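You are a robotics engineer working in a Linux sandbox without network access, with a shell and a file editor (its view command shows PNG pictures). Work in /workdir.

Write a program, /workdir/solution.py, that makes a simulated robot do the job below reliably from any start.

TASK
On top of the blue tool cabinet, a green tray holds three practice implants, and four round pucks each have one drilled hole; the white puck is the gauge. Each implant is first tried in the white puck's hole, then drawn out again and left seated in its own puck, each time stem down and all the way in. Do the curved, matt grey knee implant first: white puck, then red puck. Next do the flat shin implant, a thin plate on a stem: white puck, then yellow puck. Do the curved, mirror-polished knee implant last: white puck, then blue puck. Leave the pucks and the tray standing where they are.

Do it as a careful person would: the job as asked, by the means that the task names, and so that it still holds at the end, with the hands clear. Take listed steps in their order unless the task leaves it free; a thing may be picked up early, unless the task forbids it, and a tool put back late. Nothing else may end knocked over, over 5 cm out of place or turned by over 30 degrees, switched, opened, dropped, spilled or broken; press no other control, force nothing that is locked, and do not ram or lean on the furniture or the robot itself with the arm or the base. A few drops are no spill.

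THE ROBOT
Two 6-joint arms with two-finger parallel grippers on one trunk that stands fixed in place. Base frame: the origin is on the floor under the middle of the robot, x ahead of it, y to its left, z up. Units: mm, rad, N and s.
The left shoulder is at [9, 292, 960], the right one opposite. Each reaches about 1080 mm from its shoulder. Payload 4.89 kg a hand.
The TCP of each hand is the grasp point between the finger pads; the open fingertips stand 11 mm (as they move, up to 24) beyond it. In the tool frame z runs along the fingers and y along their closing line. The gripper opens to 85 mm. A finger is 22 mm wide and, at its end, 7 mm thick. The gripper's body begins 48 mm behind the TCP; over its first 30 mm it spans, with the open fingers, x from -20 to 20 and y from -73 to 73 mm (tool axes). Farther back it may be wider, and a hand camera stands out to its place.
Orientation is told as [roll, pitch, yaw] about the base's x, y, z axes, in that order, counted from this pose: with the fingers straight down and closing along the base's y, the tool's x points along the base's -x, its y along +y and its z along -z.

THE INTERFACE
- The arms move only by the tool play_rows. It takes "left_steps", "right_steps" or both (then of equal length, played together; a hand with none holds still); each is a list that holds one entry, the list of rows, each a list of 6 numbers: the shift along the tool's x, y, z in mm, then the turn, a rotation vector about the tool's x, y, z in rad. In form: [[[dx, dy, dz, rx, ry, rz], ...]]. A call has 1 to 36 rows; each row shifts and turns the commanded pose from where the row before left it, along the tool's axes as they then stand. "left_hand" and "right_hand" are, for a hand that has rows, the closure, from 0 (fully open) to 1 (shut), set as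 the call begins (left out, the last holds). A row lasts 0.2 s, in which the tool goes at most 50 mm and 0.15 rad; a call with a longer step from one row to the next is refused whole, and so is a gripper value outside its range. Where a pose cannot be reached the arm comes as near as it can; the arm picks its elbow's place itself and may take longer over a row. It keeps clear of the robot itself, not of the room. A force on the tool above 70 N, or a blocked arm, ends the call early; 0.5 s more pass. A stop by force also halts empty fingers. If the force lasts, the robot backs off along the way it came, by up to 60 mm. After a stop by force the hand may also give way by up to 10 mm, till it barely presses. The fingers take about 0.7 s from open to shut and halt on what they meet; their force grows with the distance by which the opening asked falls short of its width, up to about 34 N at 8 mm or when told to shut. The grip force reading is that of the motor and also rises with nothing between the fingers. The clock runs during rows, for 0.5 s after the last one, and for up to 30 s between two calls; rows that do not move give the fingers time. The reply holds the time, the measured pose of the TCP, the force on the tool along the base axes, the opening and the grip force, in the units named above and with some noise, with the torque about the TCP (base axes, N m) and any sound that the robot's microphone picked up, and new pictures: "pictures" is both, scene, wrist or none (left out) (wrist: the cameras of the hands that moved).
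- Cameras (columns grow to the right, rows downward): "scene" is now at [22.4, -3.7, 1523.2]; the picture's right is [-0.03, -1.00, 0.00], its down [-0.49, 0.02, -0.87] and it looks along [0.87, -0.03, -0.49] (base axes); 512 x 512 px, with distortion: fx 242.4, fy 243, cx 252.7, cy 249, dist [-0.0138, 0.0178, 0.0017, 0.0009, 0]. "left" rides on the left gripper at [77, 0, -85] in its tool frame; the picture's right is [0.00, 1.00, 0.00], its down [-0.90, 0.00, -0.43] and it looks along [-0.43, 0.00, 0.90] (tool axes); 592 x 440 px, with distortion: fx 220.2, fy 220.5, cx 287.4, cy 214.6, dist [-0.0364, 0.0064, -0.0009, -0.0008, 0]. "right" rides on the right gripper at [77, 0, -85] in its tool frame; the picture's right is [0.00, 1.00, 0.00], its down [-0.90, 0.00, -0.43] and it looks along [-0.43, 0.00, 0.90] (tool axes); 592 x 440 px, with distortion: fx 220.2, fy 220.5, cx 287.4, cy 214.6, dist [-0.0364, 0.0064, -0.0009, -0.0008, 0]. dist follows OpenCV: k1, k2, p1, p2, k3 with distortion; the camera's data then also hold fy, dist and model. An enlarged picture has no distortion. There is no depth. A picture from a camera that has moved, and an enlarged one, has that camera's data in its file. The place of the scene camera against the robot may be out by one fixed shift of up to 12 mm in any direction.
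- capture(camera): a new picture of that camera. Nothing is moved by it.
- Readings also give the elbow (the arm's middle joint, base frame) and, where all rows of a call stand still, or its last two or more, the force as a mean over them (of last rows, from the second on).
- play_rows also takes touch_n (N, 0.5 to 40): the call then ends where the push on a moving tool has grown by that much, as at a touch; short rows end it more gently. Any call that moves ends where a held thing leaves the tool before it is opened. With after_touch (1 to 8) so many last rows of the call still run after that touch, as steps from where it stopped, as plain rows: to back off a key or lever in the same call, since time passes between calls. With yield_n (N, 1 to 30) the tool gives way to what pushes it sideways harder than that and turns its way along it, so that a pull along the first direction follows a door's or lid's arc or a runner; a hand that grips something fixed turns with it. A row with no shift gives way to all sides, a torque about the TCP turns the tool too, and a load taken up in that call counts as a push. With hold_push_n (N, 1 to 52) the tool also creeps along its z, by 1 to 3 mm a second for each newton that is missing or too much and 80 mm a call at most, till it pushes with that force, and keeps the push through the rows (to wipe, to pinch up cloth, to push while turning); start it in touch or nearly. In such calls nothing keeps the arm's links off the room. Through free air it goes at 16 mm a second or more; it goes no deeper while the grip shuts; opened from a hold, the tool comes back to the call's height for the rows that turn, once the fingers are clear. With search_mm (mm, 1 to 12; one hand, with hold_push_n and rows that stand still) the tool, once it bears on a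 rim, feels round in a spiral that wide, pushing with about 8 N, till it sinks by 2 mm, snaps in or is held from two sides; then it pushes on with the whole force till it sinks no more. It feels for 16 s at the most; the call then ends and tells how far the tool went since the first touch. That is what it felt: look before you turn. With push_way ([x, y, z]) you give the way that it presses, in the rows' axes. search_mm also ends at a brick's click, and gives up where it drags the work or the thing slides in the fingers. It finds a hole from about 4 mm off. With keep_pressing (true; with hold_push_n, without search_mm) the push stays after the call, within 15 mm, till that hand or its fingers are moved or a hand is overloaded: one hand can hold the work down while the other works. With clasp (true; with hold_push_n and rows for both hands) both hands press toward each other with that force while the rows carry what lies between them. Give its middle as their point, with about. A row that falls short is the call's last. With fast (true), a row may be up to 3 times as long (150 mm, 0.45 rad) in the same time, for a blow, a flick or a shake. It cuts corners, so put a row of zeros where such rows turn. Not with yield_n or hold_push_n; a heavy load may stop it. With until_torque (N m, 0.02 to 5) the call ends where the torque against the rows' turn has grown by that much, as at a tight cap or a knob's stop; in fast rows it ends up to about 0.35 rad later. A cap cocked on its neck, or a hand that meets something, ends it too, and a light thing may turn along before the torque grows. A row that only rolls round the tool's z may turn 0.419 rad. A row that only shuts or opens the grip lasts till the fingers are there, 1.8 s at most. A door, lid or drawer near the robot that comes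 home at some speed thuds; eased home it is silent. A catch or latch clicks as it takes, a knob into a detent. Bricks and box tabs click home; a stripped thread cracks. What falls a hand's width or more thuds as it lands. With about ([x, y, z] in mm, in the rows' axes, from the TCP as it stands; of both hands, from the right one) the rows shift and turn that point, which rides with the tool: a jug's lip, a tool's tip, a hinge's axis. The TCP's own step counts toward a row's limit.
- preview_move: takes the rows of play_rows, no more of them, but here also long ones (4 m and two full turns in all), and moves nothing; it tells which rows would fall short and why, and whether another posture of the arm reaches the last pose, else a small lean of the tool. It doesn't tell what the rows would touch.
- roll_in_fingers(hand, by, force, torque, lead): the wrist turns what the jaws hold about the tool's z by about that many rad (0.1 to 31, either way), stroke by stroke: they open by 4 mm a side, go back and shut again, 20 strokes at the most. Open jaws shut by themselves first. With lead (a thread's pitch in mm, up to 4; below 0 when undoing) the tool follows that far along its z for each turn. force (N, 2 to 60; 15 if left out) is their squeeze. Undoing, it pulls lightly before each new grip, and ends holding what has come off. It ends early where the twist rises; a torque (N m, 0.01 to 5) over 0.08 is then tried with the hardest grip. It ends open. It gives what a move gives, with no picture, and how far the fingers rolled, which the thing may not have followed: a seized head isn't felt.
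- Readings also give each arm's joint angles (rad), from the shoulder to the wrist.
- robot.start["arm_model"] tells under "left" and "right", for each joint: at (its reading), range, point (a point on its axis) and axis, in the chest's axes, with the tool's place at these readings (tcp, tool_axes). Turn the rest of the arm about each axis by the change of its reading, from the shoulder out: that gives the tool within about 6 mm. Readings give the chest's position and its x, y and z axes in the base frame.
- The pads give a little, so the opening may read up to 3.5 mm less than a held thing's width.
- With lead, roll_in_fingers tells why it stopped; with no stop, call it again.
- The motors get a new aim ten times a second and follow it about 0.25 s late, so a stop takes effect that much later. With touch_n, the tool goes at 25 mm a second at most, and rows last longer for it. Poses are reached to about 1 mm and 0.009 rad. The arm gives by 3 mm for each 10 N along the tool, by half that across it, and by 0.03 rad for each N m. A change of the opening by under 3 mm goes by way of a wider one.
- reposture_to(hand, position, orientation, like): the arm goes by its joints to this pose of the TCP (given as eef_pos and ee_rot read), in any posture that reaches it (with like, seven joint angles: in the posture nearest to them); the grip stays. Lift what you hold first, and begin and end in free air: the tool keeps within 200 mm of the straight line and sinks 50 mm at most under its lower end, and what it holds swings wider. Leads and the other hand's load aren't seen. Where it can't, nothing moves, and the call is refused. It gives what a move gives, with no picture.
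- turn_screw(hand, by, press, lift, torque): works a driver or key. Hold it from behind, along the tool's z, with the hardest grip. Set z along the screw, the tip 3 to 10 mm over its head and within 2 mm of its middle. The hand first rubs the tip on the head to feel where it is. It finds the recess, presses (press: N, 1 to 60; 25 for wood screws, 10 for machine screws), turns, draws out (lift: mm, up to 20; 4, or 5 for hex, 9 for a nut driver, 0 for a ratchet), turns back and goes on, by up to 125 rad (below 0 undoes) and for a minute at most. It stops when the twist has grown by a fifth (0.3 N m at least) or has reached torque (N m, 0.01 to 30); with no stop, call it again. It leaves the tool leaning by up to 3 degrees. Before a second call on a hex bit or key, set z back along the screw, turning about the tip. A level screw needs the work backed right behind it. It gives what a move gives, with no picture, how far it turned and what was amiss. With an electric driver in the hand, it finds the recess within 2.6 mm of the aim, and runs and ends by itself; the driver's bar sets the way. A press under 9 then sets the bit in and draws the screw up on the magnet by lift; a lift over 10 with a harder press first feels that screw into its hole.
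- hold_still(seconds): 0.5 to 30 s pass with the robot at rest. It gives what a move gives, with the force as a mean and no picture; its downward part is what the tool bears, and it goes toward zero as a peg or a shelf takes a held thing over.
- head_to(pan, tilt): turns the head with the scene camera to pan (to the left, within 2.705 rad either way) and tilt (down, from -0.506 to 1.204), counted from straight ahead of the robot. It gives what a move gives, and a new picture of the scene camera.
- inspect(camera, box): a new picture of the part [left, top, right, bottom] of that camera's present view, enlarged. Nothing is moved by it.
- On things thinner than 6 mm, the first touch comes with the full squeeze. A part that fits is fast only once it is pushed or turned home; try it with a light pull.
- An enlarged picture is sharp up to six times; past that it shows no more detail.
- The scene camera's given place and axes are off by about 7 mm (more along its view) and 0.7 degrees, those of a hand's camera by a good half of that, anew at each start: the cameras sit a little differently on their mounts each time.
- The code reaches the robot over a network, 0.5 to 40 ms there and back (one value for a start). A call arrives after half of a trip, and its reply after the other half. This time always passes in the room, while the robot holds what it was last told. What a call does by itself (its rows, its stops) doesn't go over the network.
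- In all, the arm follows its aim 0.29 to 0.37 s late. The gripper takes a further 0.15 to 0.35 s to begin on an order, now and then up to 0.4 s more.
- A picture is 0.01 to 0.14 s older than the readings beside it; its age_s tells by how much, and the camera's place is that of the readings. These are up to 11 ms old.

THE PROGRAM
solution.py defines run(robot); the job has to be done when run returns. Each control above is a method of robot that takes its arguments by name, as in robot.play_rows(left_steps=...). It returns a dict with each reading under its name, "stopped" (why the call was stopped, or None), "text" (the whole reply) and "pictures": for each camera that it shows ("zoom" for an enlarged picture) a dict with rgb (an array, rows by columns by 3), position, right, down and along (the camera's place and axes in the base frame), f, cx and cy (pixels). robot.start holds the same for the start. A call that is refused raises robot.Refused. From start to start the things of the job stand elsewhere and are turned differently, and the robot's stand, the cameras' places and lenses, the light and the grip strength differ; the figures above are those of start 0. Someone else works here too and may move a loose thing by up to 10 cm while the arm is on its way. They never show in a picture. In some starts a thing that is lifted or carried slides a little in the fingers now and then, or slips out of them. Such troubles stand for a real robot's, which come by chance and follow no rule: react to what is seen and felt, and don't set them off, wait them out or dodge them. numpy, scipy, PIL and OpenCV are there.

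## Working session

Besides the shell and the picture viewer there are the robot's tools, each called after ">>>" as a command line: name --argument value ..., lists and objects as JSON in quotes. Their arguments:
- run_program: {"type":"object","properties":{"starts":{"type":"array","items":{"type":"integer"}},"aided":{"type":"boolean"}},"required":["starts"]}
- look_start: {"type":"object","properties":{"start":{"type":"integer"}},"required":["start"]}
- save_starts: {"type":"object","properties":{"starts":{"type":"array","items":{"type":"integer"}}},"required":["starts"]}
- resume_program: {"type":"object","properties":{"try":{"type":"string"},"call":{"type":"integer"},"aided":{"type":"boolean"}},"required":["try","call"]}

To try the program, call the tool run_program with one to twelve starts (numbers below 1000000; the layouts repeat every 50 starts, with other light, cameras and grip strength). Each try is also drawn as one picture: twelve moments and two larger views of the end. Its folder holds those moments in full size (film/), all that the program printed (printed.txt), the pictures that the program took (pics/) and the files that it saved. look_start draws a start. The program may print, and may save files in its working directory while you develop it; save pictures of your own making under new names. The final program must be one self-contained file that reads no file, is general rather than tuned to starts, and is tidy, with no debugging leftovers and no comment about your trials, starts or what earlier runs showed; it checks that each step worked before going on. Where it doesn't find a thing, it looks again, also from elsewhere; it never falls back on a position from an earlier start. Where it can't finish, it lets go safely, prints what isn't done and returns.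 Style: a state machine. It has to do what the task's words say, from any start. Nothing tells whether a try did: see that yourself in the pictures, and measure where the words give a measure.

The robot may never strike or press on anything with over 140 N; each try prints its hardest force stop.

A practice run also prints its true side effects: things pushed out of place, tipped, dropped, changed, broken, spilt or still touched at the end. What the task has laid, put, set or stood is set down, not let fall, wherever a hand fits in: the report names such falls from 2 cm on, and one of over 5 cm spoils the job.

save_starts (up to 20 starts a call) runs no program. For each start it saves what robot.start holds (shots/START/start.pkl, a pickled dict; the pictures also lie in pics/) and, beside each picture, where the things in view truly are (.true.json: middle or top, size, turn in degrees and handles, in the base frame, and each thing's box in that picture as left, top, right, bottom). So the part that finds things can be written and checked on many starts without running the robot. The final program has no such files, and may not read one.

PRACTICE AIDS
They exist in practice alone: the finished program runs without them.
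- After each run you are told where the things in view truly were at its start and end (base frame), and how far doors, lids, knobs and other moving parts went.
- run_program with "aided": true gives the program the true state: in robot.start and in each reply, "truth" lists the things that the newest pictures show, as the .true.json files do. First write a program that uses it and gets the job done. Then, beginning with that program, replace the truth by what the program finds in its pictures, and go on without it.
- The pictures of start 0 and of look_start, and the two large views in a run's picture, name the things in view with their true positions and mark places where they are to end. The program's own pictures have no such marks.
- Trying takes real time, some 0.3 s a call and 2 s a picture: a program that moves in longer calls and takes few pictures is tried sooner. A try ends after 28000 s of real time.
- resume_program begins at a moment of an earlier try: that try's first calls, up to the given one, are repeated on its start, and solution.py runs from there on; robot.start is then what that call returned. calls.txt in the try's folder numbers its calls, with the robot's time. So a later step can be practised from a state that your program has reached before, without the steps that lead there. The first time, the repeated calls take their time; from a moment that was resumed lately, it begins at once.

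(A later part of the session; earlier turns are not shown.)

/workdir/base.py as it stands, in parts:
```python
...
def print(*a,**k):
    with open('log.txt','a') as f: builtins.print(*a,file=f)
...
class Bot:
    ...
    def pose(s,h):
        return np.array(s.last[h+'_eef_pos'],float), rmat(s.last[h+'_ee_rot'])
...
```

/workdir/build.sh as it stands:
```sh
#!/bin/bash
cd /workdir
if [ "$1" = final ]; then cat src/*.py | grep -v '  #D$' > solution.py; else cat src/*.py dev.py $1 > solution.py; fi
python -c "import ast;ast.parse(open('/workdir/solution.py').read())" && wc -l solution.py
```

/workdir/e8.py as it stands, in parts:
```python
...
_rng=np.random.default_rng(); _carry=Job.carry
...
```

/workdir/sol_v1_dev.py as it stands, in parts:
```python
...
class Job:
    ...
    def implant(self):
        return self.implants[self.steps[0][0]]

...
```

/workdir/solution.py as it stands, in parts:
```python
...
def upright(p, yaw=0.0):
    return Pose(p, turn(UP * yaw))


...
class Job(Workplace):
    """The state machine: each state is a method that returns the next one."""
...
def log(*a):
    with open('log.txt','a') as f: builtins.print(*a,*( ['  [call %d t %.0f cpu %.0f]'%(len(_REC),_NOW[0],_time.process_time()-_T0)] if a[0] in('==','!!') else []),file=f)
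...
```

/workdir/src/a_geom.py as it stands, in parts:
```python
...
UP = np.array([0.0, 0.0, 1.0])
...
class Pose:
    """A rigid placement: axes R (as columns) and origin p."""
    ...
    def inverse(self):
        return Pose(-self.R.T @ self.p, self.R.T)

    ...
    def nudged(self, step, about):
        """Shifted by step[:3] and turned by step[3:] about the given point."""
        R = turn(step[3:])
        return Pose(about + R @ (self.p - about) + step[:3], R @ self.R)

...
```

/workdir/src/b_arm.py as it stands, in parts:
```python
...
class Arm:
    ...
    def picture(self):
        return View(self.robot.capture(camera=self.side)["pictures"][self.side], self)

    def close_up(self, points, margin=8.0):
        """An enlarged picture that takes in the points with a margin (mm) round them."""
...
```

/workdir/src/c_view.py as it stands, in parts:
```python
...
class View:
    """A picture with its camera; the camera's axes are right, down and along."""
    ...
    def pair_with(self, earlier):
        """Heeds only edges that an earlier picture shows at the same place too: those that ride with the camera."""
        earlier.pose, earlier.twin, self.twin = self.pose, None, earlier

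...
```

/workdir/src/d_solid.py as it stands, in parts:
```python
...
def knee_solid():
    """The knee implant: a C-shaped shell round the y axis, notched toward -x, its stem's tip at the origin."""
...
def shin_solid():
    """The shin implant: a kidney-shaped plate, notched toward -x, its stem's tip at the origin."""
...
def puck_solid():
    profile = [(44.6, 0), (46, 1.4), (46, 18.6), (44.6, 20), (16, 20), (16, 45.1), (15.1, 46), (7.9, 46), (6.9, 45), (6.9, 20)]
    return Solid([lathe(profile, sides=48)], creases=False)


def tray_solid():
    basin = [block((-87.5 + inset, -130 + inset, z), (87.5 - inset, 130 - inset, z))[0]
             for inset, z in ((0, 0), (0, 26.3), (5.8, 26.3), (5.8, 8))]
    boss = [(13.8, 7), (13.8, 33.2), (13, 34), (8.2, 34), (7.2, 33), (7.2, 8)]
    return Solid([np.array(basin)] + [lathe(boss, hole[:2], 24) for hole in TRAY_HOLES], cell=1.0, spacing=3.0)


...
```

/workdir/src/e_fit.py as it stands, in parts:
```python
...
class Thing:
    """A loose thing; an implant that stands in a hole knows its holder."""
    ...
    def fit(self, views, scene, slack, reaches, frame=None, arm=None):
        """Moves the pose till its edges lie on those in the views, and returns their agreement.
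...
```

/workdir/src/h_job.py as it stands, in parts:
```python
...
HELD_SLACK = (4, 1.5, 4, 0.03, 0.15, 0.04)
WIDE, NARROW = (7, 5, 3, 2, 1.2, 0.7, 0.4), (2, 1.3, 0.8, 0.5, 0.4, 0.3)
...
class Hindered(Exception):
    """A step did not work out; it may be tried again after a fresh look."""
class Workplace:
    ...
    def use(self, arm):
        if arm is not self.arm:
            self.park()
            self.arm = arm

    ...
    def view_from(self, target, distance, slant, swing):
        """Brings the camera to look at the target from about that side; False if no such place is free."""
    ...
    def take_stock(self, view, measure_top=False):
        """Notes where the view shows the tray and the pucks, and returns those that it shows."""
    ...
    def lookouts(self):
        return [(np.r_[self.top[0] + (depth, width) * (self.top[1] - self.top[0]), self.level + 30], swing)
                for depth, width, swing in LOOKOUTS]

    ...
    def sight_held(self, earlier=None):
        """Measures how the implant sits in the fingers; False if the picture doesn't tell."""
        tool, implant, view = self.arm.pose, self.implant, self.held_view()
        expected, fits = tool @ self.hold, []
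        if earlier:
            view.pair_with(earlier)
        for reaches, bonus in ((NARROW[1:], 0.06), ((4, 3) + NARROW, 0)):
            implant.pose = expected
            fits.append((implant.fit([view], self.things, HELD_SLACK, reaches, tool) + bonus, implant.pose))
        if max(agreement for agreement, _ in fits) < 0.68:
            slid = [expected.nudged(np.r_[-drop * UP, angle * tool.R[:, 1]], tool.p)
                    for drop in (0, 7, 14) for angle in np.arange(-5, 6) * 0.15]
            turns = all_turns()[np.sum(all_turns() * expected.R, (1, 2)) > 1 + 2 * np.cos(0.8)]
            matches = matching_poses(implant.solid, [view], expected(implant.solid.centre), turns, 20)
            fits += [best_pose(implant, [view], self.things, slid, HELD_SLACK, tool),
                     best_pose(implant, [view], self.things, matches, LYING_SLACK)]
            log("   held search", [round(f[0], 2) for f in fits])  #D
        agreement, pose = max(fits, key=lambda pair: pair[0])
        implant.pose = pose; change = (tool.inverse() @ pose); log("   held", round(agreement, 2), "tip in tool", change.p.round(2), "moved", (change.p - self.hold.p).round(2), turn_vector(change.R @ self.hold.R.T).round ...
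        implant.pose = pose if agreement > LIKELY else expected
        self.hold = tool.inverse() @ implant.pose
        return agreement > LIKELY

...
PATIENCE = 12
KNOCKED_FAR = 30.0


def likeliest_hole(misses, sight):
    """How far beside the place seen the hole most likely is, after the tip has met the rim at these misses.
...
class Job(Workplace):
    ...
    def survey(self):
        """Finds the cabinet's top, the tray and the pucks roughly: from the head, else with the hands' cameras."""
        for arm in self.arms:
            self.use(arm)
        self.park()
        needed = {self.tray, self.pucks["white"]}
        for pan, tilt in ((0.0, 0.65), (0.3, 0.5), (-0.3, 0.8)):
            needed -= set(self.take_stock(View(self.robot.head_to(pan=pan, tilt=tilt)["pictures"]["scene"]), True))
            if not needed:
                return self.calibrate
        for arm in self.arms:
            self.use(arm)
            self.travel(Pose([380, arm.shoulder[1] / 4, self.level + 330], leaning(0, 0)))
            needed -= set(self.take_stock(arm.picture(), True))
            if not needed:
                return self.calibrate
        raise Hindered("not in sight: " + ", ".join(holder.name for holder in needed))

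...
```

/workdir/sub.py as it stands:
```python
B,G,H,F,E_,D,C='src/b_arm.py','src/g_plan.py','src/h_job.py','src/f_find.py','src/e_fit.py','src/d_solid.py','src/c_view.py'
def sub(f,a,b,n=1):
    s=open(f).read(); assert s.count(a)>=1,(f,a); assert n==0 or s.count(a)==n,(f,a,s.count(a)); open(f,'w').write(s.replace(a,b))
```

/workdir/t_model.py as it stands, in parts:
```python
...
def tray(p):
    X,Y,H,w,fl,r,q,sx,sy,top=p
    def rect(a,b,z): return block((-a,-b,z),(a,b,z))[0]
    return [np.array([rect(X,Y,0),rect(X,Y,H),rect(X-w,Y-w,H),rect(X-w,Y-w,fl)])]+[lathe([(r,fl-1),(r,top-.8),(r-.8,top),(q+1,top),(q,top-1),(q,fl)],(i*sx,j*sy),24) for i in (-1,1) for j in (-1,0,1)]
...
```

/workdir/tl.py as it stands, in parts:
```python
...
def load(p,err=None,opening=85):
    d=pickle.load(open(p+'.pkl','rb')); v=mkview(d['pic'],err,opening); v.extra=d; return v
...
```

```bash
cd /workdir && python - <<'EOF'
from sub import *
sub(H,'''            self.use(arm)
            views = []
            for distance, slant, swing in ((270, 0.5, 0), (170, 0.9, -0.9), (170, 0.1, 0), (190, 0.9, 0.9)):
                if self.view_from(gauge.middle, distance, slant, swing):
                    if not views and gauge not in self.take_stock(arm.picture(), True):
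                        raise Hindered("the white puck is not in sight")
                    views.append(arm.close_up(gauge.surface, 16))
''','''            self.use(arm)
            for place, swing in [(gauge.middle, 0)] + self.lookouts():
                if self.view_from(place, 270, 0.5, swing) and gauge in self.take_stock(arm.picture(), True):
                    break
                gauge.pose = None
            else:
                raise Hindered("the white puck is not in sight")
            views = [arm.close_up(gauge.surface, 16) for distance, slant, swing in GAUGE_VIEWS
                     if self.view_from(gauge.middle, distance, slant, swing + 0.3 * np.sin(self.setbacks))]
''')
sub(H,'''KNOCKED_FAR = 30.0
''','''KNOCKED_FAR = 30.0
# The distance, slant and swing from which a hand's camera looks at the gauge puck to be calibrated.
GAUGE_VIEWS = [(270, 0.5, 0), (170, 0.9, -0.9), (170, 0.1, 0), (190, 0.9, 0.9)]
''')
EOF
cat > t_held.py <<'EOF'
from tl import *
import tl
SOL={'knee':knee_solid(),'shin':shin_solid(),'puck':puck_solid(),'tray':tray_solid()}
def mk(d):
    v=View.__new__(View); v.told=Pose(*d['told']); v.pose=Pose(*d['pose']); v.hand=(Pose(*d['hand'][0]),d['hand'][1]); v.f=d['f']; v.centre=d['centre']; v.dist=np.zeros(5); v.rgb=cv2.imdecode(d['rgb'],1); v.size=v.rgb.shape[1::-1]; v.twin=None; return v
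def cases():
    for f in sorted(glob.glob('held/016*.pkl')+glob.glob('held/023*.pkl')):
        C=pickle.load(open(f,'rb'))
        for i,c in enumerate(C):
            if c['kind']=='held' and c['earlier']:
                nxt=next(x for x in C[i:] if x['kind']=='in')
                things={n:Thing(n,SOL[n.split()[-1]],pose=p and Pose(*p)) for n,p in c['things'].items()}
                v=mk(c['view']); v.pair_with(mk(c['earlier']))
                yield f[5:-4],i,c,things,v,Pose(*nxt['tool']).inverse()(nxt['floor']),nxt
if __name__=='__main__':
  for name,i,c,things,v,truth,nxt in cases():
    imp=things[c['name']]; scene=list(things.values()); tool=Pose(*c['tool']); exp=tool@Pose(*c['hold'])
    def err(p): return (tool.R@(tool.inverse()(p.p)-truth))[:2]
    out=[]
    for ang,reaches in ((0,NARROW[1:]),(0,(4,3)+NARROW),(-.12,NARROW),(-.06,NARROW),(.06,NARROW),(.12,NARROW)):
        imp.pose=exp.nudged(np.r_[0,0,0,ang*tool.R[:,1]],exp([0,0,49]))
        a=imp.fit([v],scene,HELD_SLACK,reaches,tool); out.append('%.2f:%.1f'%(a,np.linalg.norm(err(imp.pose))))
    print(name,i,c['name'][:4],c['puck'][:3],'probes',nxt['probes'],'res %.1f'%np.linalg.norm(err(tool@Pose(*c['result']))),' '.join(out),flush=True)
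EOF
time python t_held.py
```

```text
016_start20 2 matt whi probes 0 res 0.5 0.75:0.5 0.75:0.5 0.75:0.5 0.75:0.5 0.75:0.5 0.74:0.4
016_start20 6 matt red probes 2 res 1.0 0.74:1.0 0.74:1.0 0.74:0.9 0.74:1.0 0.74:1.0 0.67:5.1
016_start20 7 matt red probes 2 res 0.8 0.73:0.8 0.73:0.8 0.73:0.8 0.73:0.8 0.73:0.8 0.67:3.7
016_start20 11 shin whi probes 0 res 1.7 0.73:1.7 0.73:1.7 0.73:1.7 0.73:1.7 0.73:1.8 0.45:1.1
016_start20 15 shin yel probes 0 res 0.5 0.73:0.5 0.73:0.5 0.73:0.5 0.73:0.5 0.73:0.5 0.45:3.5
016_start20 19 poli whi probes 0 res 0.2 0.70:0.2 0.72:0.2 0.72:0.2 0.72:0.2 0.69:0.2 0.61:4.8
016_start20 23 poli blu probes 1 res 0.5 0.71:0.5 0.71:0.5 0.71:0.7 0.71:0.6 0.71:0.5 0.61:3.9
016_start21 2 matt whi probes 0 res 0.8 0.75:0.8 0.75:0.8 0.74:0.8 0.75:0.8 0.75:0.8 0.75:0.9
016_start21 6 matt red probes 1 res 0.2 0.82:0.2 0.82:0.2 0.82:0.2 0.82:0.2 0.82:0.2 0.79:1.3
016_start21 10 shin whi probes 0 res 0.5 0.73:0.5 0.73:0.5 0.73:0.5 0.73:0.5 0.67:0.3 0.47:0.7
016_start21 14 shin yel probes 0 res 0.8 0.72:0.8 0.72:0.8 0.53:3.6 0.72:0.8 0.72:0.8 0.48:2.3
016_start21 18 poli whi probes 0 res 0.4 0.71:0.4 0.72:0.4 0.77:0.4 0.71:0.4 0.71:0.4 0.65:7.4
016_start21 22 poli blu probes 3 res 0.8 0.66:0.8 0.64:0.7 0.65:0.8 0.65:0.8 0.58:4.2 0.58:4.2
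016_start21 23 poli blu probes 3 res 0.8 0.66:0.8 0.64:0.9 0.66:0.9 0.66:0.8 0.60:4.1 0.60:4.1
016_start22 2 matt whi probes 2 res 1.4 0.74:1.4 0.74:1.4 0.74:1.4 0.74:1.4 0.74:1.4 0.74:1.4
016_start22 3 matt whi probes 2 res 1.3 0.52:0.3 0.77:1.3 0.77:1.3 0.77:1.3 0.76:0.7 0.67:4.1
016_start22 4 matt whi probes 2 res 1.5 0.75:1.5 0.75:1.5 0.74:1.5 0.75:1.5 0.75:1.5 0.74:1.1
016_start22 8 matt red probes 0 res 0.8 0.48:16.6 0.59:8.9 0.68:4.9 0.60:8.4 0.48:16.6 0.47:23.2
016_start22 12 shin whi probes 1 res 0.3 0.67:0.3 0.67:0.2 0.43:4.0 0.66:1.4 0.67:0.3 0.46:0.5
016_start22 16 shin yel probes 0 res 0.6 0.71:0.6 0.71:0.6 0.54:3.7 0.70:0.6 0.70:0.6 0.47:1.8
016_start22 20 poli whi probes 1 res 1.2 0.75:1.2 0.74:1.1 0.77:1.1 0.77:1.1 0.75:1.1 0.64:4.7
016_start22 24 poli blu probes 0 res 1.3 0.66:1.3 0.66:1.2 0.65:1.3 0.66:1.3 0.65:1.1 0.55:3.8
016_start23 2 matt whi probes 0 res 0.9 0.76:0.9 0.76:0.9 0.76:0.9 0.76:0.9 0.76:0.9 0.75:1.5
016_start23 6 matt red probes 0 res 1.1 0.79:1.1 0.79:1.1 0.79:1.1 0.79:1.1 0.79:1.1 0.76:1.4
016_start23 10 shin whi probes 0 res 0.8 0.73:0.8 0.73:0.8 0.73:0.8 0.73:0.8 0.69:0.9 0.47:0.8
016_start23 14 shin yel probes 1 res 1.2 0.83:1.2 0.83:1.2 0.59:5.5 0.83:1.2 0.83:1.2 0.62:1.5
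016_start23 18 poli whi probes 0 res 0.7 0.73:0.7 0.73:0.7 0.72:0.4 0.73:0.6 0.73:0.7 0.62:5.1
016_start23 22 poli blu probes 0 res 0.6 0.71:0.6 0.71:0.6 0.71:0.8 0.71:0.6 0.66:3.6 0.66:3.6
016_start24 2 matt whi probes 0 res 0.4 0.77:0.4 0.77:0.4 0.77:0.4 0.77:0.4 0.77:0.4 0.75:0.8
016_start24 6 matt red probes 0 res 0.5 0.76:0.5 0.76:0.5 0.76:0.5 0.76:0.5 0.73:1.2 0.69:2.7
016_start24 10 shin whi probes 1 res 2.4 0.70:2.4 0.70:2.4 0.70:2.3 0.70:2.4 0.69:2.5 0.46:2.3
016_start24 14 shin yel probes 0 res 0.1 0.67:0.1 0.67:0.2 0.66:0.2 0.66:0.2 0.67:0.3 0.43:3.7
016_start24 21 poli whi probes 0 res 0.8 0.64:4.9 0.75:0.8 0.52:9.6 0.58:7.1 0.76:0.9 0.75:0.6
016_start24 25 poli blu probes 0 res 0.2 0.78:0.2 0.78:0.2 0.78:0.2 0.78:0.2 0.78:0.1 0.71:3.1
016_start25 2 matt whi probes 1 res 1.3 0.75:1.3 0.75:1.3 0.75:1.4 0.75:1.3 0.75:1.3 0.72:0.4
016_start25 6 matt red probes 1 res 0.8 0.78:0.8 0.78:0.8 0.78:0.8 0.78:0.8 0.78:0.8 0.69:3.2
016_start25 10 shin whi probes 0 res 0.9 0.71:0.9 0.71:0.8 0.71:0.8 0.70:0.9 0.66:1.2 0.45:0.6
016_start25 14 shin yel probes 0 res 0.5 0.70:0.5 0.70:0.5 0.70:0.5 0.70:0.5 0.70:0.5 0.44:0.3
016_start25 18 poli whi probes 0 res 1.0 0.65:1.0 0.65:1.0 0.72:1.2 0.72:1.3 0.65:1.0 0.63:5.9
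016_start25 22 poli blu probes 0 res 0.4 0.66:0.4 0.65:0.4 0.65:0.4 0.66:0.4 0.65:0.5 0.56:4.9
016_start26 2 matt whi probes 0 res 0.8 0.73:0.8 0.73:0.8 0.73:0.8 0.73:0.8 0.73:0.8 0.59:4.5
016_start26 6 matt red probes 0 res 0.6 0.81:0.6 0.81:0.6 0.81:0.7 0.81:0.7 0.81:0.6 0.79:0.8
016_start26 10 shin whi probes 2 res 1.0 0.66:1.0 0.66:1.0 0.66:1.0 0.66:1.0 0.66:1.1 0.46:0.9
016_start26 11 shin whi probes 2 res 1.0 0.66:1.0 0.66:1.1 0.67:1.0 0.67:1.0 0.66:1.1 0.57:0.8
016_start26 15 shin yel probes 1 res 0.6 0.72:0.6 0.72:0.6 0.53:3.2 0.72:0.7 0.72:0.6 0.48:2.9
016_start26 19 poli whi probes 1 res 0.6 0.75:0.6 0.72:0.6 0.74:0.6 0.74:0.6 0.70:0.7 0.63:5.2
016_start26 23 poli blu probes 1 res 3.1 0.72:3.1 0.72:3.2 0.71:3.0 0.72:3.1 0.64:6.3 0.64:7.7
016_start26 24 poli blu probes 1 res 0.8 0.69:0.8 0.70:0.8 0.69:0.6 0.70:0.7 0.70:0.9 0.54:4.6
016_start27 2 matt whi probes 0 res 0.4 0.68:0.4 0.68:0.4 0.68:0.4 0.68:0.4 0.68:0.4 0.68:0.4
016_start27 6 matt red probes 0 res 0.1 0.64:0.1 0.64:0.1 0.64:0.1 0.64:0.1 0.64:0.1 0.60:4.8
016_start27 10 shin whi probes 0 res 0.9 0.66:0.9 0.66:0.9 0.66:0.9 0.66:0.9 0.66:0.9 0.55:1.1
016_start27 14 shin yel probes 1 res 1.9 0.67:1.9 0.67:1.9 0.67:2.0 0.67:1.9 0.61:2.6 0.39:1.5
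016_start27 18 poli whi probes 1 res 0.9 0.64:0.9 0.64:0.9 0.65:0.7 0.65:0.7 0.63:0.9 0.59:4.1
016_start27 22 poli blu probes 0 res 0.1 0.74:0.1 0.74:0.1 0.74:0.2 0.74:0.1 0.74:0.2 0.66:3.9
016_start28 2 matt whi probes 0 res 0.9 0.73:0.9 0.73:0.9 0.73:0.9 0.73:0.9 0.73:1.0 0.73:0.9
016_start28 6 matt red probes 0 res 0.8 0.76:0.8 0.76:0.8 0.76:0.8 0.76:0.8 0.76:0.8 0.74:1.1
016_start28 10 shin whi probes 0 res 0.4 0.71:0.4 0.71:0.4 0.71:0.3 0.71:0.3 0.65:0.9 0.46:0.7
016_start28 14 shin yel probes 0 res 1.2 0.70:1.2 0.70:1.3 0.70:1.2 0.70:1.3 0.70:1.3 0.43:2.3
016_start28 18 poli whi probes 0 res 1.4 0.75:1.4 0.75:1.4 0.76:1.0 0.76:1.1 0.74:1.4 0.65:4.2
016_start28 22 poli blu probes 0 res 1.1 0.60:1.1 0.60:1.2 0.63:1.0 0.63:0.9 0.60:1.1 0.53:2.5
016_start29 2 matt whi probes 0 res 0.3 0.74:0.3 0.74:0.3 0.74:0.4 0.74:0.3 0.74:0.2 0.70:1.3
016_start29 6 matt red probes 0 res 0.6 0.75:0.6 0.75:0.6 0.75:0.6 0.75:0.6 0.75:0.6 0.73:1.8
016_start29 10 shin whi probes 0 res 0.5 0.69:0.5 0.69:0.5 0.69:0.5 0.69:0.5 0.69:0.6 0.45:1.8
016_start29 14 shin yel probes 3 res 1.0 0.66:1.0 0.66:1.1 0.66:1.1 0.66:1.0 0.66:1.2 0.44:0.7
016_start29 15 shin yel probes 3 res 0.6 0.64:0.6 0.64:0.6 0.64:0.6 0.64:0.6 0.65:0.7 0.44:0.2
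016_start29 19 poli whi probes 1 res 0.8 0.71:0.8 0.71:0.8 0.71:0.9 0.71:0.9 0.63:4.1 0.62:4.0
016_start29 23 poli blu probes 0 res 0.8 0.76:0.8 0.76:0.8 0.76:0.8 0.76:0.8 0.76:0.7 0.66:3.2
016_start51 2 matt whi probes 0 res 0.9 0.75:0.9 0.75:0.9 0.75:0.9 0.75:0.9 0.75:0.9 0.75:0.9
016_start51 6 matt red probes 0 res 0.1 0.79:0.1 0.79:0.1 0.79:0.1 0.79:0.1 0.79:0.1 0.75:1.7
016_start51 10 shin whi probes 0 res 0.3 0.72:0.3 0.72:0.3 0.73:0.3 0.72:0.3 0.72:0.4 0.46:0.6
016_start51 14 shin yel probes 0 res 0.8 0.71:0.8 0.71:0.8 0.71:0.9 0.71:0.8 0.71:0.9 0.44:2.0
016_start51 18 poli whi probes 1 res 1.6 0.76:1.6 0.76:1.6 0.77:1.3 0.77:1.3 0.76:1.6 0.66:1.4
016_start51 22 poli blu probes 0 res 0.4 0.71:0.4 0.71:0.4 0.71:0.4 0.71:0.4 0.63:4.0 0.57:4.6
016_start53 2 matt whi probes 0 res 0.7 0.79:0.7 0.79:0.7 0.79:0.7 0.79:0.7 0.79:0.7 0.79:0.7
016_start53 6 matt red probes 1 res 0.2 0.76:0.2 0.76:0.2 0.75:0.2 0.76:0.2 0.76:0.2 0.70:3.6
016_start53 10 shin whi probes 0 res 1.3 0.74:1.3 0.74:1.3 0.74:1.3 0.74:1.3 0.74:1.3 0.44:2.9
016_start53 14 shin yel probes 0 res 0.4 0.73:0.4 0.73:0.4 0.73:0.4 0.73:0.4 0.73:0.4 0.46:0.2
016_start53 18 poli whi probes 0 res 1.2 0.78:1.2 0.79:1.3 0.81:1.2 0.81:1.2 0.78:1.3 0.69:4.9
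016_start53 22 poli blu probes 0 res 1.0 0.66:1.0 0.61:1.6 0.67:1.2 0.66:1.0 0.62:1.6 0.58:3.9
023_start212 2 matt whi probes 0 res 0.6 0.76:0.6 0.76:0.6 0.76:0.6 0.76:0.6 0.77:0.6 0.75:1.4
023_start212 6 matt red probes 0 res 0.8 0.74:0.8 0.77:0.4 0.77:0.5 0.77:0.4 0.75:0.4 0.70:4.2
023_start212 10 shin whi probes 0 res 0.5 0.73:0.5 0.73:0.5 0.73:0.4 0.73:0.5 0.73:0.2 0.46:1.0
023_start212 14 shin yel probes 0 res 1.4 0.71:1.4 0.71:1.4 0.71:1.4 0.71:1.4 0.71:1.4 0.44:1.0
023_start212 18 poli whi probes 2 res 5.4 0.71:5.4 0.75:0.6 0.79:0.3 0.77:0.4 0.71:5.4 0.71:5.4
023_start212 19 poli whi probes 2 res 5.2 0.72:5.2 0.76:0.6 0.75:0.5 0.76:0.6 0.72:5.2 0.60:10.3
023_start212 20 poli whi probes 2 res 5.3 0.71:5.3 0.75:0.6 0.76:0.6 0.75:0.6 0.70:5.3 0.61:8.8
023_start212 21 poli whi probes 2 res 5.4 0.71:5.4 0.76:0.7 0.76:0.6 0.75:0.6 0.71:5.4 0.62:9.2
023_start212 23 poli whi probes 2 res 5.4 0.70:5.4 0.70:5.3 0.74:0.4 0.75:0.5 0.70:5.3 0.70:5.3
023_start212 24 poli whi probes 2 res 0.7 0.72:4.9 0.78:0.7 0.78:0.7 0.78:0.7 0.72:5.0 0.72:5.0
023_start212 28 poli blu probes 0 res 0.6 0.64:0.6 0.64:0.4 0.64:0.6 0.65:0.6 0.64:0.4 0.58:5.1
023_start223 2 matt whi probes 0 res 0.6 0.78:0.6 0.78:0.6 0.78:0.6 0.78:0.6 0.78:0.6 0.78:0.6
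023_start223 6 matt red probes 2 res 0.8 0.76:0.8 0.76:0.8 0.76:0.8 0.76:0.8 0.76:0.8 0.72:3.2
023_start223 7 matt red probes 2 res 1.0 0.76:1.0 0.76:1.0 0.76:1.0 0.76:1.0 0.77:1.0 0.71:3.3
023_start223 11 shin whi probes 0 res 0.3 0.74:0.3 0.74:0.3 0.74:0.3 0.74:0.3 0.74:0.4 0.46:0.2
023_start223 15 shin yel probes 1 res 0.1 0.83:0.1 0.83:0.1 0.59:4.7 0.83:0.1 0.83:0.1 0.60:3.3
023_start223 19 poli whi probes 0 res 0.8 0.68:0.8 0.69:1.0 0.69:1.1 0.69:1.0 0.65:0.8 0.57:3.8
023_start223 23 poli blu probes 0 res 0.9 0.68:0.9 0.64:3.1 0.68:0.9 0.68:0.9 0.64:3.1 0.64:3.1
real	0m27.925s
user	0m27.262s
sys	0m0.217s
```

```bash
cd /workdir && python - <<'EOF'
from sub import *
sub(H,'''        for reaches, bonus in ((NARROW[1:], 0.06), ((4, 3) + NARROW, 0)):
            implant.pose = expected
            fits.append((implant.fit([view], self.things, HELD_SLACK, reaches, tool) + bonus, implant.pose))
        if max(agreement for agreement, _ in fits) < 0.68:
''','''        for angle, reaches, bonus in ((0, NARROW[1:], 0.02), (0, (4, 3) + NARROW, 0), (-0.09, NARROW, 0), (0.09, NARROW, 0)):
            implant.pose = expected.nudged(np.r_[0, 0, 0, angle * tool.R[:, 1]], expected(49 * UP))
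            fits.append((implant.fit([view], self.things, HELD_SLACK, reaches, tool) + bonus, implant.pose))
        if fits[0][0] < 0.64:
''')
EOF
./build.sh; cat summ.sh
```

```text
1790 solution.py
#!/bin/bash
# summary of runs whose number is given
for n in "$@"; do for d in /workdir/runs/${n}_*; do
echo "## $(basename $d): seated $(grep -c 'is seated' $d/printed.txt) tries $(grep -c inserted $d/log.txt) $(tail -1 $d/log.txt)"
grep "^!!\|examine\|plan .*lay down\|CRASH\|TROUBLE\|Error\|held search" $d/log.txt | sed "s/ <[0-9]*> <[0-9]*>$//; s/  */ /g" | cut -c1-170; done; done
```

>>> run_program --starts '[200,212,251,256,267,277]'

```text
start 200: the program ran to its end; ended at 295 s after 209 calls; force stops 0; side effects: none; picture: runs/024_start200/film.png
truly, at the start (base frame, mm): matt knee implant middle [639.0, -185.0, 1007.0], turned 90.0 degrees; white puck socket top [589.0, 188.0, 980.0], turned -174.0 degrees; red puck socket top [881.0, -120.0, 980.0], turned 90.0 degrees; flat shin implant middle [725.0, -100.0, 994.0], turned 90.0 degrees; yellow puck socket top [871.0, 80.0, 980.0], turned 90.0 degrees; polished knee implant middle [639.0, -15.0, 1007.0], turned 90.0 degrees; blue puck socket top [764.0, 267.0, 980.0], turned -153.0 degrees; carrier puck middle [589.0, 188.0, 983.0], turned -174.0 degrees; carrier puck middle [764.0, 267.0, 983.0], turned -153.0 degrees; top tool cabinet drawer middle [610.0, 50.0, 863.0], slid to 0.0 (shut 0.0, open 375.0); carrier puck middle [871.0, 80.0, 983.0], turned 90.0 degrees
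truly, at the end (base frame, mm): matt knee implant middle [881.0, -121.0, 1019.0], turned 110.0 degrees; white puck socket top [590.0, 188.0, 980.0], turned -174.0 degrees; red puck socket top [881.0, -120.0, 980.0], turned 90.0 degrees; flat shin implant middle [870.0, 78.0, 1006.0], turned -10.0 degrees; yellow puck socket top [870.0, 80.0, 980.0], turned 90.0 degrees; polished knee implant middle [764.0, 267.0, 1019.0], turned 80.0 degrees; blue puck socket top [764.0, 267.0, 980.0], turned -153.0 degrees; big spanner middle [480.0, -540.0, 885.0], turned -178.0 degrees
truly, parts that move: top tool cabinet drawer slides from 0 (shut) to 375 (open) mm: 0 at the start, 0 to 0 on the way, 0 at the end; second tool cabinet drawer slides from 0 (shut) to 375 (open) mm: 0 at the start, 0 to 0 on the way, 0 at the end; third tool cabinet drawer slides from 0 (shut) to 375 (open) mm: 0 at the start, 0 to 0 on the way, 0 at the end; socket switch turns from -7 (shut) to 7 (open) degrees: -7 at the start, -7 to -7 on the way, -7 at the end; second socket switch turns from -7 (shut) to 7 (open) degrees: 7 at the start, 7 to 7 on the way, 7 at the end
The matt knee is seated in the white puck.
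The matt knee is seated in the red puck.
The shin is seated in the white puck.
The shin is seated in the yellow puck.
The polished knee is seated in the white puck.
The polished knee is seated in the blue puck.

start 212: the program ran to its end; ended at 396 s after 246 calls; force stops 0; side effects: none; picture: runs/024_start212/film.png
truly, at the start (base frame, mm): matt knee implant middle [528.0, -267.0, 1007.0], turned 90.0 degrees; white puck socket top [578.0, 88.0, 980.0], turned 175.0 degrees; red puck socket top [778.0, -226.0, 980.0], turned -14.0 degrees; flat shin implant middle [614.0, -182.0, 994.0], turned 90.0 degrees; yellow puck socket top [773.0, -33.0, 980.0], turned -23.0 degrees; polished knee implant middle [528.0, -97.0, 1007.0], turned 90.0 degrees; blue puck socket top [711.0, 145.0, 980.0], turned 101.0 degrees; socket tray middle [570.0, -182.0, 977.0], turned 90.0 degrees; carrier puck middle [578.0, 88.0, 983.0], turned 175.0 degrees; carrier puck middle [778.0, -226.0, 983.0], turned -14.0 degrees; socket switch middle [886.0, -385.0, 1217.0], turned to -7.0 degrees (shut -7.0, open 7.0); second socket switch middle [886.0, -415.0, 1217.0], turned to 7.0 degrees (shut -7.0, open 7.0)
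truly, at the end (base frame, mm): matt knee implant middle [780.0, -226.0, 1019.0], turned 120.0 degrees; white puck socket top [577.0, 87.0, 980.0], turned 175.0 degrees; red puck socket top [778.0, -226.0, 980.0], turned -14.0 degrees; flat shin implant middle [774.0, -31.0, 1006.0], turned 138.0 degrees; yellow puck socket top [773.0, -33.0, 980.0], turned -23.0 degrees; polished knee implant middle [711.0, 145.0, 1019.0], turned 70.0 degrees; blue puck socket top [711.0, 145.0, 980.0], turned 100.0 degrees; big spanner middle [430.0, -590.0, 885.0], turned -178.0 degrees
truly, parts that move: socket switch turns from -7 (shut) to 7 (open) degrees: -7 at the start, -7 to -7 on the way, -7 at the end; second socket switch turns from -7 (shut) to 7 (open) degrees: 7 at the start, 7 to 7 on the way, 7 at the end; top tool cabinet drawer slides from 0 (shut) to 375 (open) mm: 0 at the start, 0 to 0 on the way, 0 at the end; second tool cabinet drawer slides from 0 (shut) to 375 (open) mm: 0 at the start, 0 to 0 on the way, 0 at the end; third tool cabinet drawer slides from 0 (shut) to 375 (open) mm: 0 at the start, 0 to 0 on the way, 0 at the end
carry: the matt knee has left the fingers
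The matt knee is seated in the white puck.
The matt knee is seated in the red puck.
The shin is seated in the white puck.
The shin is seated in the yellow puck.
The polished knee is seated in the white puck.
The polished knee is seated in the blue puck.

start 251: the program ran to its end; ended at 448 s after 271 calls; force stops 0; side effects: none; picture: runs/024_start251/film.png
truly, at the start (base frame, mm): matt knee implant middle [593.0, -285.0, 1007.0], turned 90.0 degrees; white puck socket top [533.0, 46.0, 980.0], turned -146.0 degrees; red puck socket top [808.0, -251.0, 980.0], turned -151.0 degrees; flat shin implant middle [679.0, -200.0, 994.0], turned 90.0 degrees; yellow puck socket top [823.0, -70.0, 980.0], turned -7.0 degrees; polished knee implant middle [593.0, -115.0, 1007.0], turned 90.0 degrees; blue puck socket top [747.0, 118.0, 980.0], turned 29.0 degrees; carrier puck middle [533.0, 46.0, 983.0], turned -146.0 degrees; socket tray middle [635.0, -200.0, 977.0], turned 90.0 degrees; top tool cabinet drawer middle [560.0, -50.0, 863.0], slid to 0.0 (shut 0.0, open 375.0)
truly, at the end (base frame, mm): matt knee implant middle [808.0, -252.0, 1019.0], turned -90.0 degrees; white puck socket top [533.0, 48.0, 980.0], turned -146.0 degrees; red puck socket top [808.0, -251.0, 980.0], turned -151.0 degrees; flat shin implant middle [824.0, -70.0, 1006.0], turned 41.0 degrees; yellow puck socket top [823.0, -70.0, 980.0], turned -7.0 degrees; polished knee implant middle [748.0, 118.0, 1019.0], turned 80.0 degrees; blue puck socket top [747.0, 118.0, 980.0], turned 29.0 degrees; big spanner middle [430.0, -640.0, 885.0], turned -178.0 degrees
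truly, parts that move: top tool cabinet drawer slides from 0 (shut) to 375 (open) mm: 0 at the start, 0 to 0 on the way, 0 at the end; second tool cabinet drawer slides from 0 (shut) to 375 (open) mm: 0 at the start, 0 to 0 on the way, 0 at the end; third tool cabinet drawer slides from 0 (shut) to 375 (open) mm: 0 at the start, 0 to 0 on the way, 0 at the end; socket switch turns from -7 (shut) to 7 (open) degrees: -7 at the start, -7 to -7 on the way, -7 at the end; second socket switch turns from -7 (shut) to 7 (open) degrees: 7 at the start, 7 to 7 on the way, 7 at the end
carry: the matt knee has left the fingers
The matt knee is seated in the white puck.
The matt knee is seated in the red puck.
The shin is seated in the white puck.
The shin is seated in the yellow puck.
The polished knee is seated in the white puck.
lift: the polished knee has left the fingers
The polished knee is seated in the blue puck.

start 256: the program ran to its end; ended at 295 s after 209 calls; force stops 0; side effects: none; picture: runs/024_start256/film.png
truly, at the start (base frame, mm): matt knee implant middle [528.0, -201.0, 1007.0], turned 90.0 degrees; white puck socket top [550.0, 164.0, 980.0], turned 90.0 degrees; red puck socket top [803.0, -124.0, 980.0], turned -43.0 degrees; flat shin implant middle [614.0, -116.0, 994.0], turned 90.0 degrees; yellow puck socket top [787.0, 34.0, 980.0], turned 77.0 degrees; polished knee implant middle [528.0, -31.0, 1007.0], turned 90.0 degrees; blue puck socket top [677.0, 235.0, 980.0], turned 23.0 degrees; socket tray middle [570.0, -116.0, 977.0], turned 90.0 degrees; carrier puck middle [550.0, 164.0, 983.0], turned 90.0 degrees; carrier puck middle [803.0, -124.0, 983.0], turned -43.0 degrees; carrier puck middle [677.0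, 235.0, 983.0], turned 23.0 degrees; top tool cabinet drawer middle [560.0, 0.0, 863.0], slid to 0.0 (shut 0.0, open 375.0); carrier puck middle [787.0, 34.0, 983.0], turned 77.0 degrees
truly, at the end (base frame, mm): matt knee implant middle [803.0, -123.0, 1019.0], turned 130.0 degrees; white puck socket top [547.0, 163.0, 980.0], turned 90.0 degrees; red puck socket top [803.0, -124.0, 980.0], turned -43.0 degrees; flat shin implant middle [786.0, 35.0, 1006.0], turned 139.0 degrees; yellow puck socket top [786.0, 34.0, 980.0], turned 77.0 degrees; polished knee implant middle [677.0, 235.0, 1019.0], turned 80.0 degrees; blue puck socket top [677.0, 235.0, 980.0], turned 23.0 degrees; big spanner middle [430.0, -590.0, 885.0], turned -178.0 degrees
truly, parts that move: top tool cabinet drawer slides from 0 (shut) to 375 (open) mm: 0 at the start, 0 to 0 on the way, 0 at the end; second tool cabinet drawer slides from 0 (shut) to 375 (open) mm: 0 at the start, 0 to 0 on the way, 0 at the end; third tool cabinet drawer slides from 0 (shut) to 375 (open) mm: 0 at the start, 0 to 0 on the way, 0 at the end; socket switch turns from -7 (shut) to 7 (open) degrees: -7 at the start, -7 to -7 on the way, -7 at the end; second socket switch turns from -7 (shut) to 7 (open) degrees: 7 at the start, 7 to 7 on the way, 7 at the end
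The matt knee is seated in the white puck.
The matt knee is seated in the red puck.
The shin is seated in the white puck.
The shin is seated in the yellow puck.
The polished knee is seated in the white puck.
The polished knee is seated in the blue puck.

start 267: the program ran to its end; ended at 300 s after 213 calls; force stops 0; side effects: none; picture: runs/024_start267/film.png
truly, at the start (base frame, mm): matt knee implant middle [539.0, -235.0, 1007.0], turned 90.0 degrees; white puck socket top [599.0, 133.0, 980.0], turned -34.0 degrees; red puck socket top [795.0, -202.0, 980.0], turned 40.0 degrees; flat shin implant middle [625.0, -150.0, 994.0], turned 90.0 degrees; yellow puck socket top [786.0, -38.0, 980.0], turned 96.0 degrees; polished knee implant middle [539.0, -65.0, 1007.0], turned 90.0 degrees; blue puck socket top [729.0, 251.0, 980.0], turned 92.0 degrees; carrier puck middle [599.0, 133.0, 983.0], turned -34.0 degrees; carrier puck middle [729.0, 251.0, 983.0], turned 92.0 degrees; socket tray middle [581.0, -150.0, 977.0], turned 90.0 degrees; top tool cabinet drawer middle [610.0, 0.0, 863.0], slid to 0.0 (shut 0.0, open 375.0); carrier puck middle [786.0, -38.0, 983.0], turned 96.0 degrees
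truly, at the end (base frame, mm): matt knee implant middle [797.0, -201.0, 1019.0], turned 120.0 degrees; white puck socket top [598.0, 134.0, 980.0], turned -34.0 degrees; red puck socket top [795.0, -202.0, 980.0], turned 40.0 degrees; flat shin implant middle [786.0, -37.0, 1006.0], turned 140.0 degrees; yellow puck socket top [785.0, -38.0, 980.0], turned 96.0 degrees; polished knee implant middle [729.0, 251.0, 1019.0], turned 80.0 degrees; blue puck socket top [729.0, 251.0, 980.0], turned 92.0 degrees; big spanner middle [480.0, -590.0, 885.0], turned -178.0 degrees
truly, parts that move: top tool cabinet drawer slides from 0 (shut) to 375 (open) mm: 0 at the start, 0 to 0 on the way, 0 at the end; second tool cabinet drawer slides from 0 (shut) to 375 (open) mm: 0 at the start, 0 to 0 on the way, 0 at the end; third tool cabinet drawer slides from 0 (shut) to 375 (open) mm: 0 at the start, 0 to 0 on the way, 0 at the end; socket switch turns from -7 (shut) to 7 (open) degrees: -7 at the start, -7 to -7 on the way, -7 at the end; second socket switch turns from -7 (shut) to 7 (open) degrees: 7 at the start, 7 to 7 on the way, 7 at the end
The matt knee is seated in the white puck.
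The matt knee is seated in the red puck.
The shin is seated in the white puck.
The shin is seated in the yellow puck.
The polished knee is seated in the white puck.
The polished knee is seated in the blue puck.

start 277: the program ran to its end; ended at 296 s after 208 calls; force stops 0; side effects: none; picture: runs/024_start277/film.png
truly, at the start (base frame, mm): matt knee implant middle [528.0, -249.0, 1007.0], turned 90.0 degrees; white puck socket top [518.0, 111.0, 980.0], turned -25.0 degrees; red puck socket top [768.0, -214.0, 980.0], turned -127.0 degrees; flat shin implant middle [614.0, -164.0, 994.0], turned 90.0 degrees; yellow puck socket top [755.0, -6.0, 980.0], turned -24.0 degrees; polished knee implant middle [528.0, -79.0, 1007.0], turned 90.0 degrees; blue puck socket top [710.0, 179.0, 980.0], turned 3.0 degrees; carrier puck middle [518.0, 111.0, 983.0], turned -25.0 degrees; socket tray middle [570.0, -164.0, 977.0], turned 90.0 degrees; carrier puck middle [710.0, 179.0, 983.0], turned 3.0 degrees; socket switch middle [886.0, -435.0, 1217.0], turned to -7.0 degrees (shut -7.0, open 7.0); second socket switch middle [886.0, -465.0, 1217.0], turned to 7.0 degrees (shut -7.0, open 7.0); carrier puck middle [768.0, -214.0, 983.0], turned -127.0 degrees; top tool cabinet drawer middle [560.0, -50.0, 863.0], slid to 0.0 (shut 0.0, open 375.0); carrier puck middle [755.0, -6.0, 983.0], turned -24.0 degrees
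truly, at the end (base frame, mm): matt knee implant middle [770.0, -213.0, 1019.0], turned 119.0 degrees; white puck socket top [517.0, 111.0, 980.0], turned -25.0 degrees; red puck socket top [768.0, -214.0, 980.0], turned -127.0 degrees; flat shin implant middle [757.0, -8.0, 1006.0], turned 41.0 degrees; yellow puck socket top [755.0, -6.0, 980.0], turned -24.0 degrees; polished knee implant middle [712.0, 178.0, 1019.0], turned 79.0 degrees; blue puck socket top [710.0, 179.0, 980.0], turned 3.0 degrees
truly, parts that move: socket switch turns from -7 (shut) to 7 (open) degrees: -7 at the start, -7 to -7 on the way, -7 at the end; second socket switch turns from -7 (shut) to 7 (open) degrees: 7 at the start, 7 to 7 on the way, 7 at the end; top tool cabinet drawer slides from 0 (shut) to 375 (open) mm: 0 at the start, 0 to 0 on the way, 0 at the end; second tool cabinet drawer slides from 0 (shut) to 375 (open) mm: 0 at the start, 0 to 0 on the way, 0 at the end; third tool cabinet drawer slides from 0 (shut) to 375 (open) mm: 0 at the start, 0 to 0 on the way, 0 at the end
The matt knee is seated in the white puck.
The matt knee is seated in the red puck.
The shin is seated in the white puck.
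The shin is seated in the yellow puck.
The polished knee is seated in the white puck.
The polished knee is seated in the blue puck.
```

```bash
cd /workdir && ./summ.sh 024 && cat e8.py
```

```text
## 024_start200: seated 6 tries 8 == end   [call 209 t 295 cpu 23]
## 024_start212: seated 6 tries 6 == end   [call 246 t 396 cpu 38]
!! carry the matt knee has left the fingers [call 40 t 75 cpu 11]
 examine [ 556. -219. 1008.007] [0.59] middle [ 565.4 -208.2 998.1] axis [-0.47 -0.88 0.01] y [0. 0.01 1. ] <38>
 plan right lay down [ 0. 23.7 52.8] [ 0. -0.93 -0.36] 57 81 1.4 way [ 0.17 0.31 -0.93]
 examine [532. 210. 996.007] [0.7] middle [536.9 216.7 990.1] axis [-0.38 -0.93 -0. ] y [ 0. -0. 1.] <48>
 held search [0.6, 0.71, 0.52, 0.71, 0.72, 0.45]
 held search [0.62, 0.66, 0.57, 0.64, 0.67, 0.61]
## 024_start251: seated 6 tries 8 == end   [call 271 t 448 cpu 58]
!! carry the matt knee has left the fingers [call 47 t 90 cpu 13]
 examine [ 607. -249. 993.569] [0.65] middle [ 613. -247.6 1007.5] axis [-0.01 -0.01 -1. ] y [-0.85 0.53 -0. ] <43>
 plan left lay down [0. 5.3 9.9] [ 0. -0.86 0.5 ] 12 36 1.0 way [ 0.73 -0.46 -0.5 ]
 examine [ 595. 174. 1005.569] [0.75] middle [608.5 162.6 990.1] axis [-0.71 0.7 0. ] y [0. 0. 1.] <52>
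 held search [0.59, 0.57, 0.56, 0.55, 0.55, 0.52]
 held search [0.57, 0.56, 0.56, 0.55, 0.56, 0.56]
 held search [0.61, 0.68, 0.63, 0.68, 0.69, 0.64]
 held search [0.53, 0.64, 0.59, 0.51, 0.65, 0.75]
!! lift the polished knee has left the fingers [call 222 t 372 cpu 50]
 examine [ 553. 30. 1029.569] [0.6, 0.72] middle [ 531.9 46.1 1018.2] axis [0. 0. 1.] y [-0.5 0.86 0. ] <100>
## 024_start256: seated 6 tries 7 == end   [call 209 t 295 cpu 27]
 held search [0.54, 0.77, 0.77, 0.57, 0.77, 0.77]
 held search [0.59, 0.71, 0.59, 0.5, 0.7, 0.68]
 held search [0.63, 0.74, 0.74, 0.58, 0.74, 0.55]
## 024_start267: seated 6 tries 9 == end   [call 213 t 300 cpu 25]
 held search [0.61, 0.7, 0.61, 0.53, 0.71, 0.71]
## 024_start277: seated 6 tries 7 == end   [call 208 t 296 cpu 22]
# recovery test: lets each implant fall once on purpose, somewhere on its way (dev only)
_rng=np.random.default_rng(); _carry=Job.carry
def carry(self):
    done=self.__dict__.setdefault('_dropped',{}); name=self.implant.name
    want=done.setdefault(name,['white','own'][_rng.integers(2)] if name!='shin' or _rng.random()<0.4 else None)
    if want and (want=='white')==(self.steps[0][1]=='white') and self.choose_goal(self.seats()):
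        done[name]=None; arm=self.arm
        way=self.terrain(self.implant).low_route(arm,arm.joints,arm.aim,self.tool_at(HOVER),self.body(),0.06)
        if way:
            k=int(_rng.integers(2,len(way[0]))); self.go(way[0][:k],step=30)
            log('   TEST DROP',name,k,len(way[0]),self.implant.pose.p.round(0)); self.arm.grip(85); self.arm.play([STILL]*8); self.hold=None
            raise Dropped('test drop')
    return _carry(self)
Job.carry=carry
```

View /workdir/runs/024_start251/film.png

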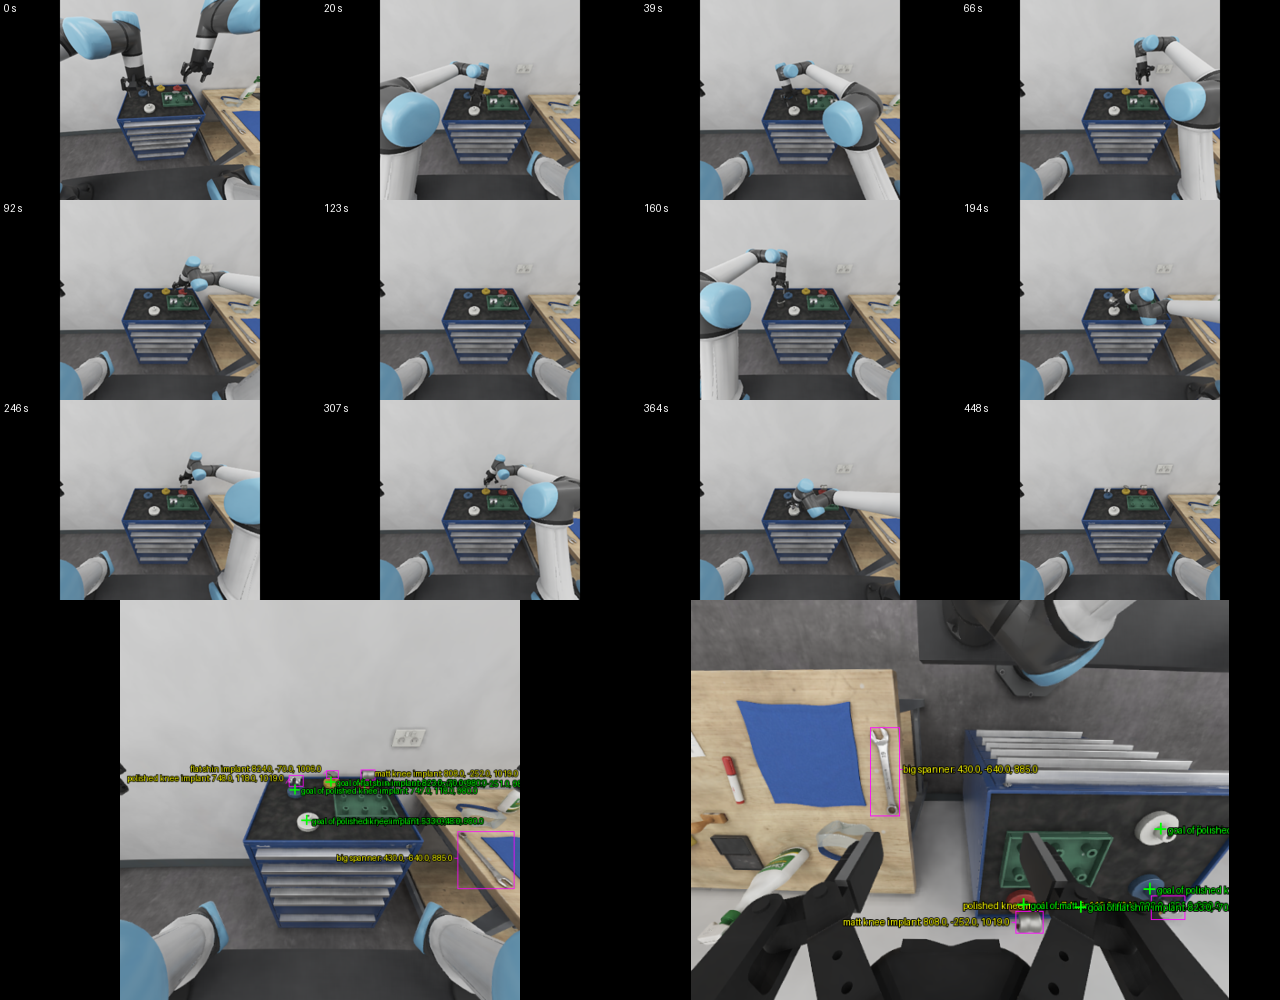

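```bash
cd /workdir && cat e8.py > e14.py && cat >> e14.py <<'EOF'
_cal=Job.calibrate
def calibrate(self):
    if not self.__dict__.get('_faked') and _rng.random()<0.4:
        self.pucks['white'].pose=upright(self.tray.pose.p+(30,-85,0)); log('   TEST FAKE GAUGE')
    self._faked=True
    return _cal(self)
Job.calibrate=calibrate
EOF
./build.sh e14.py
```

```text
1811 solution.py
```

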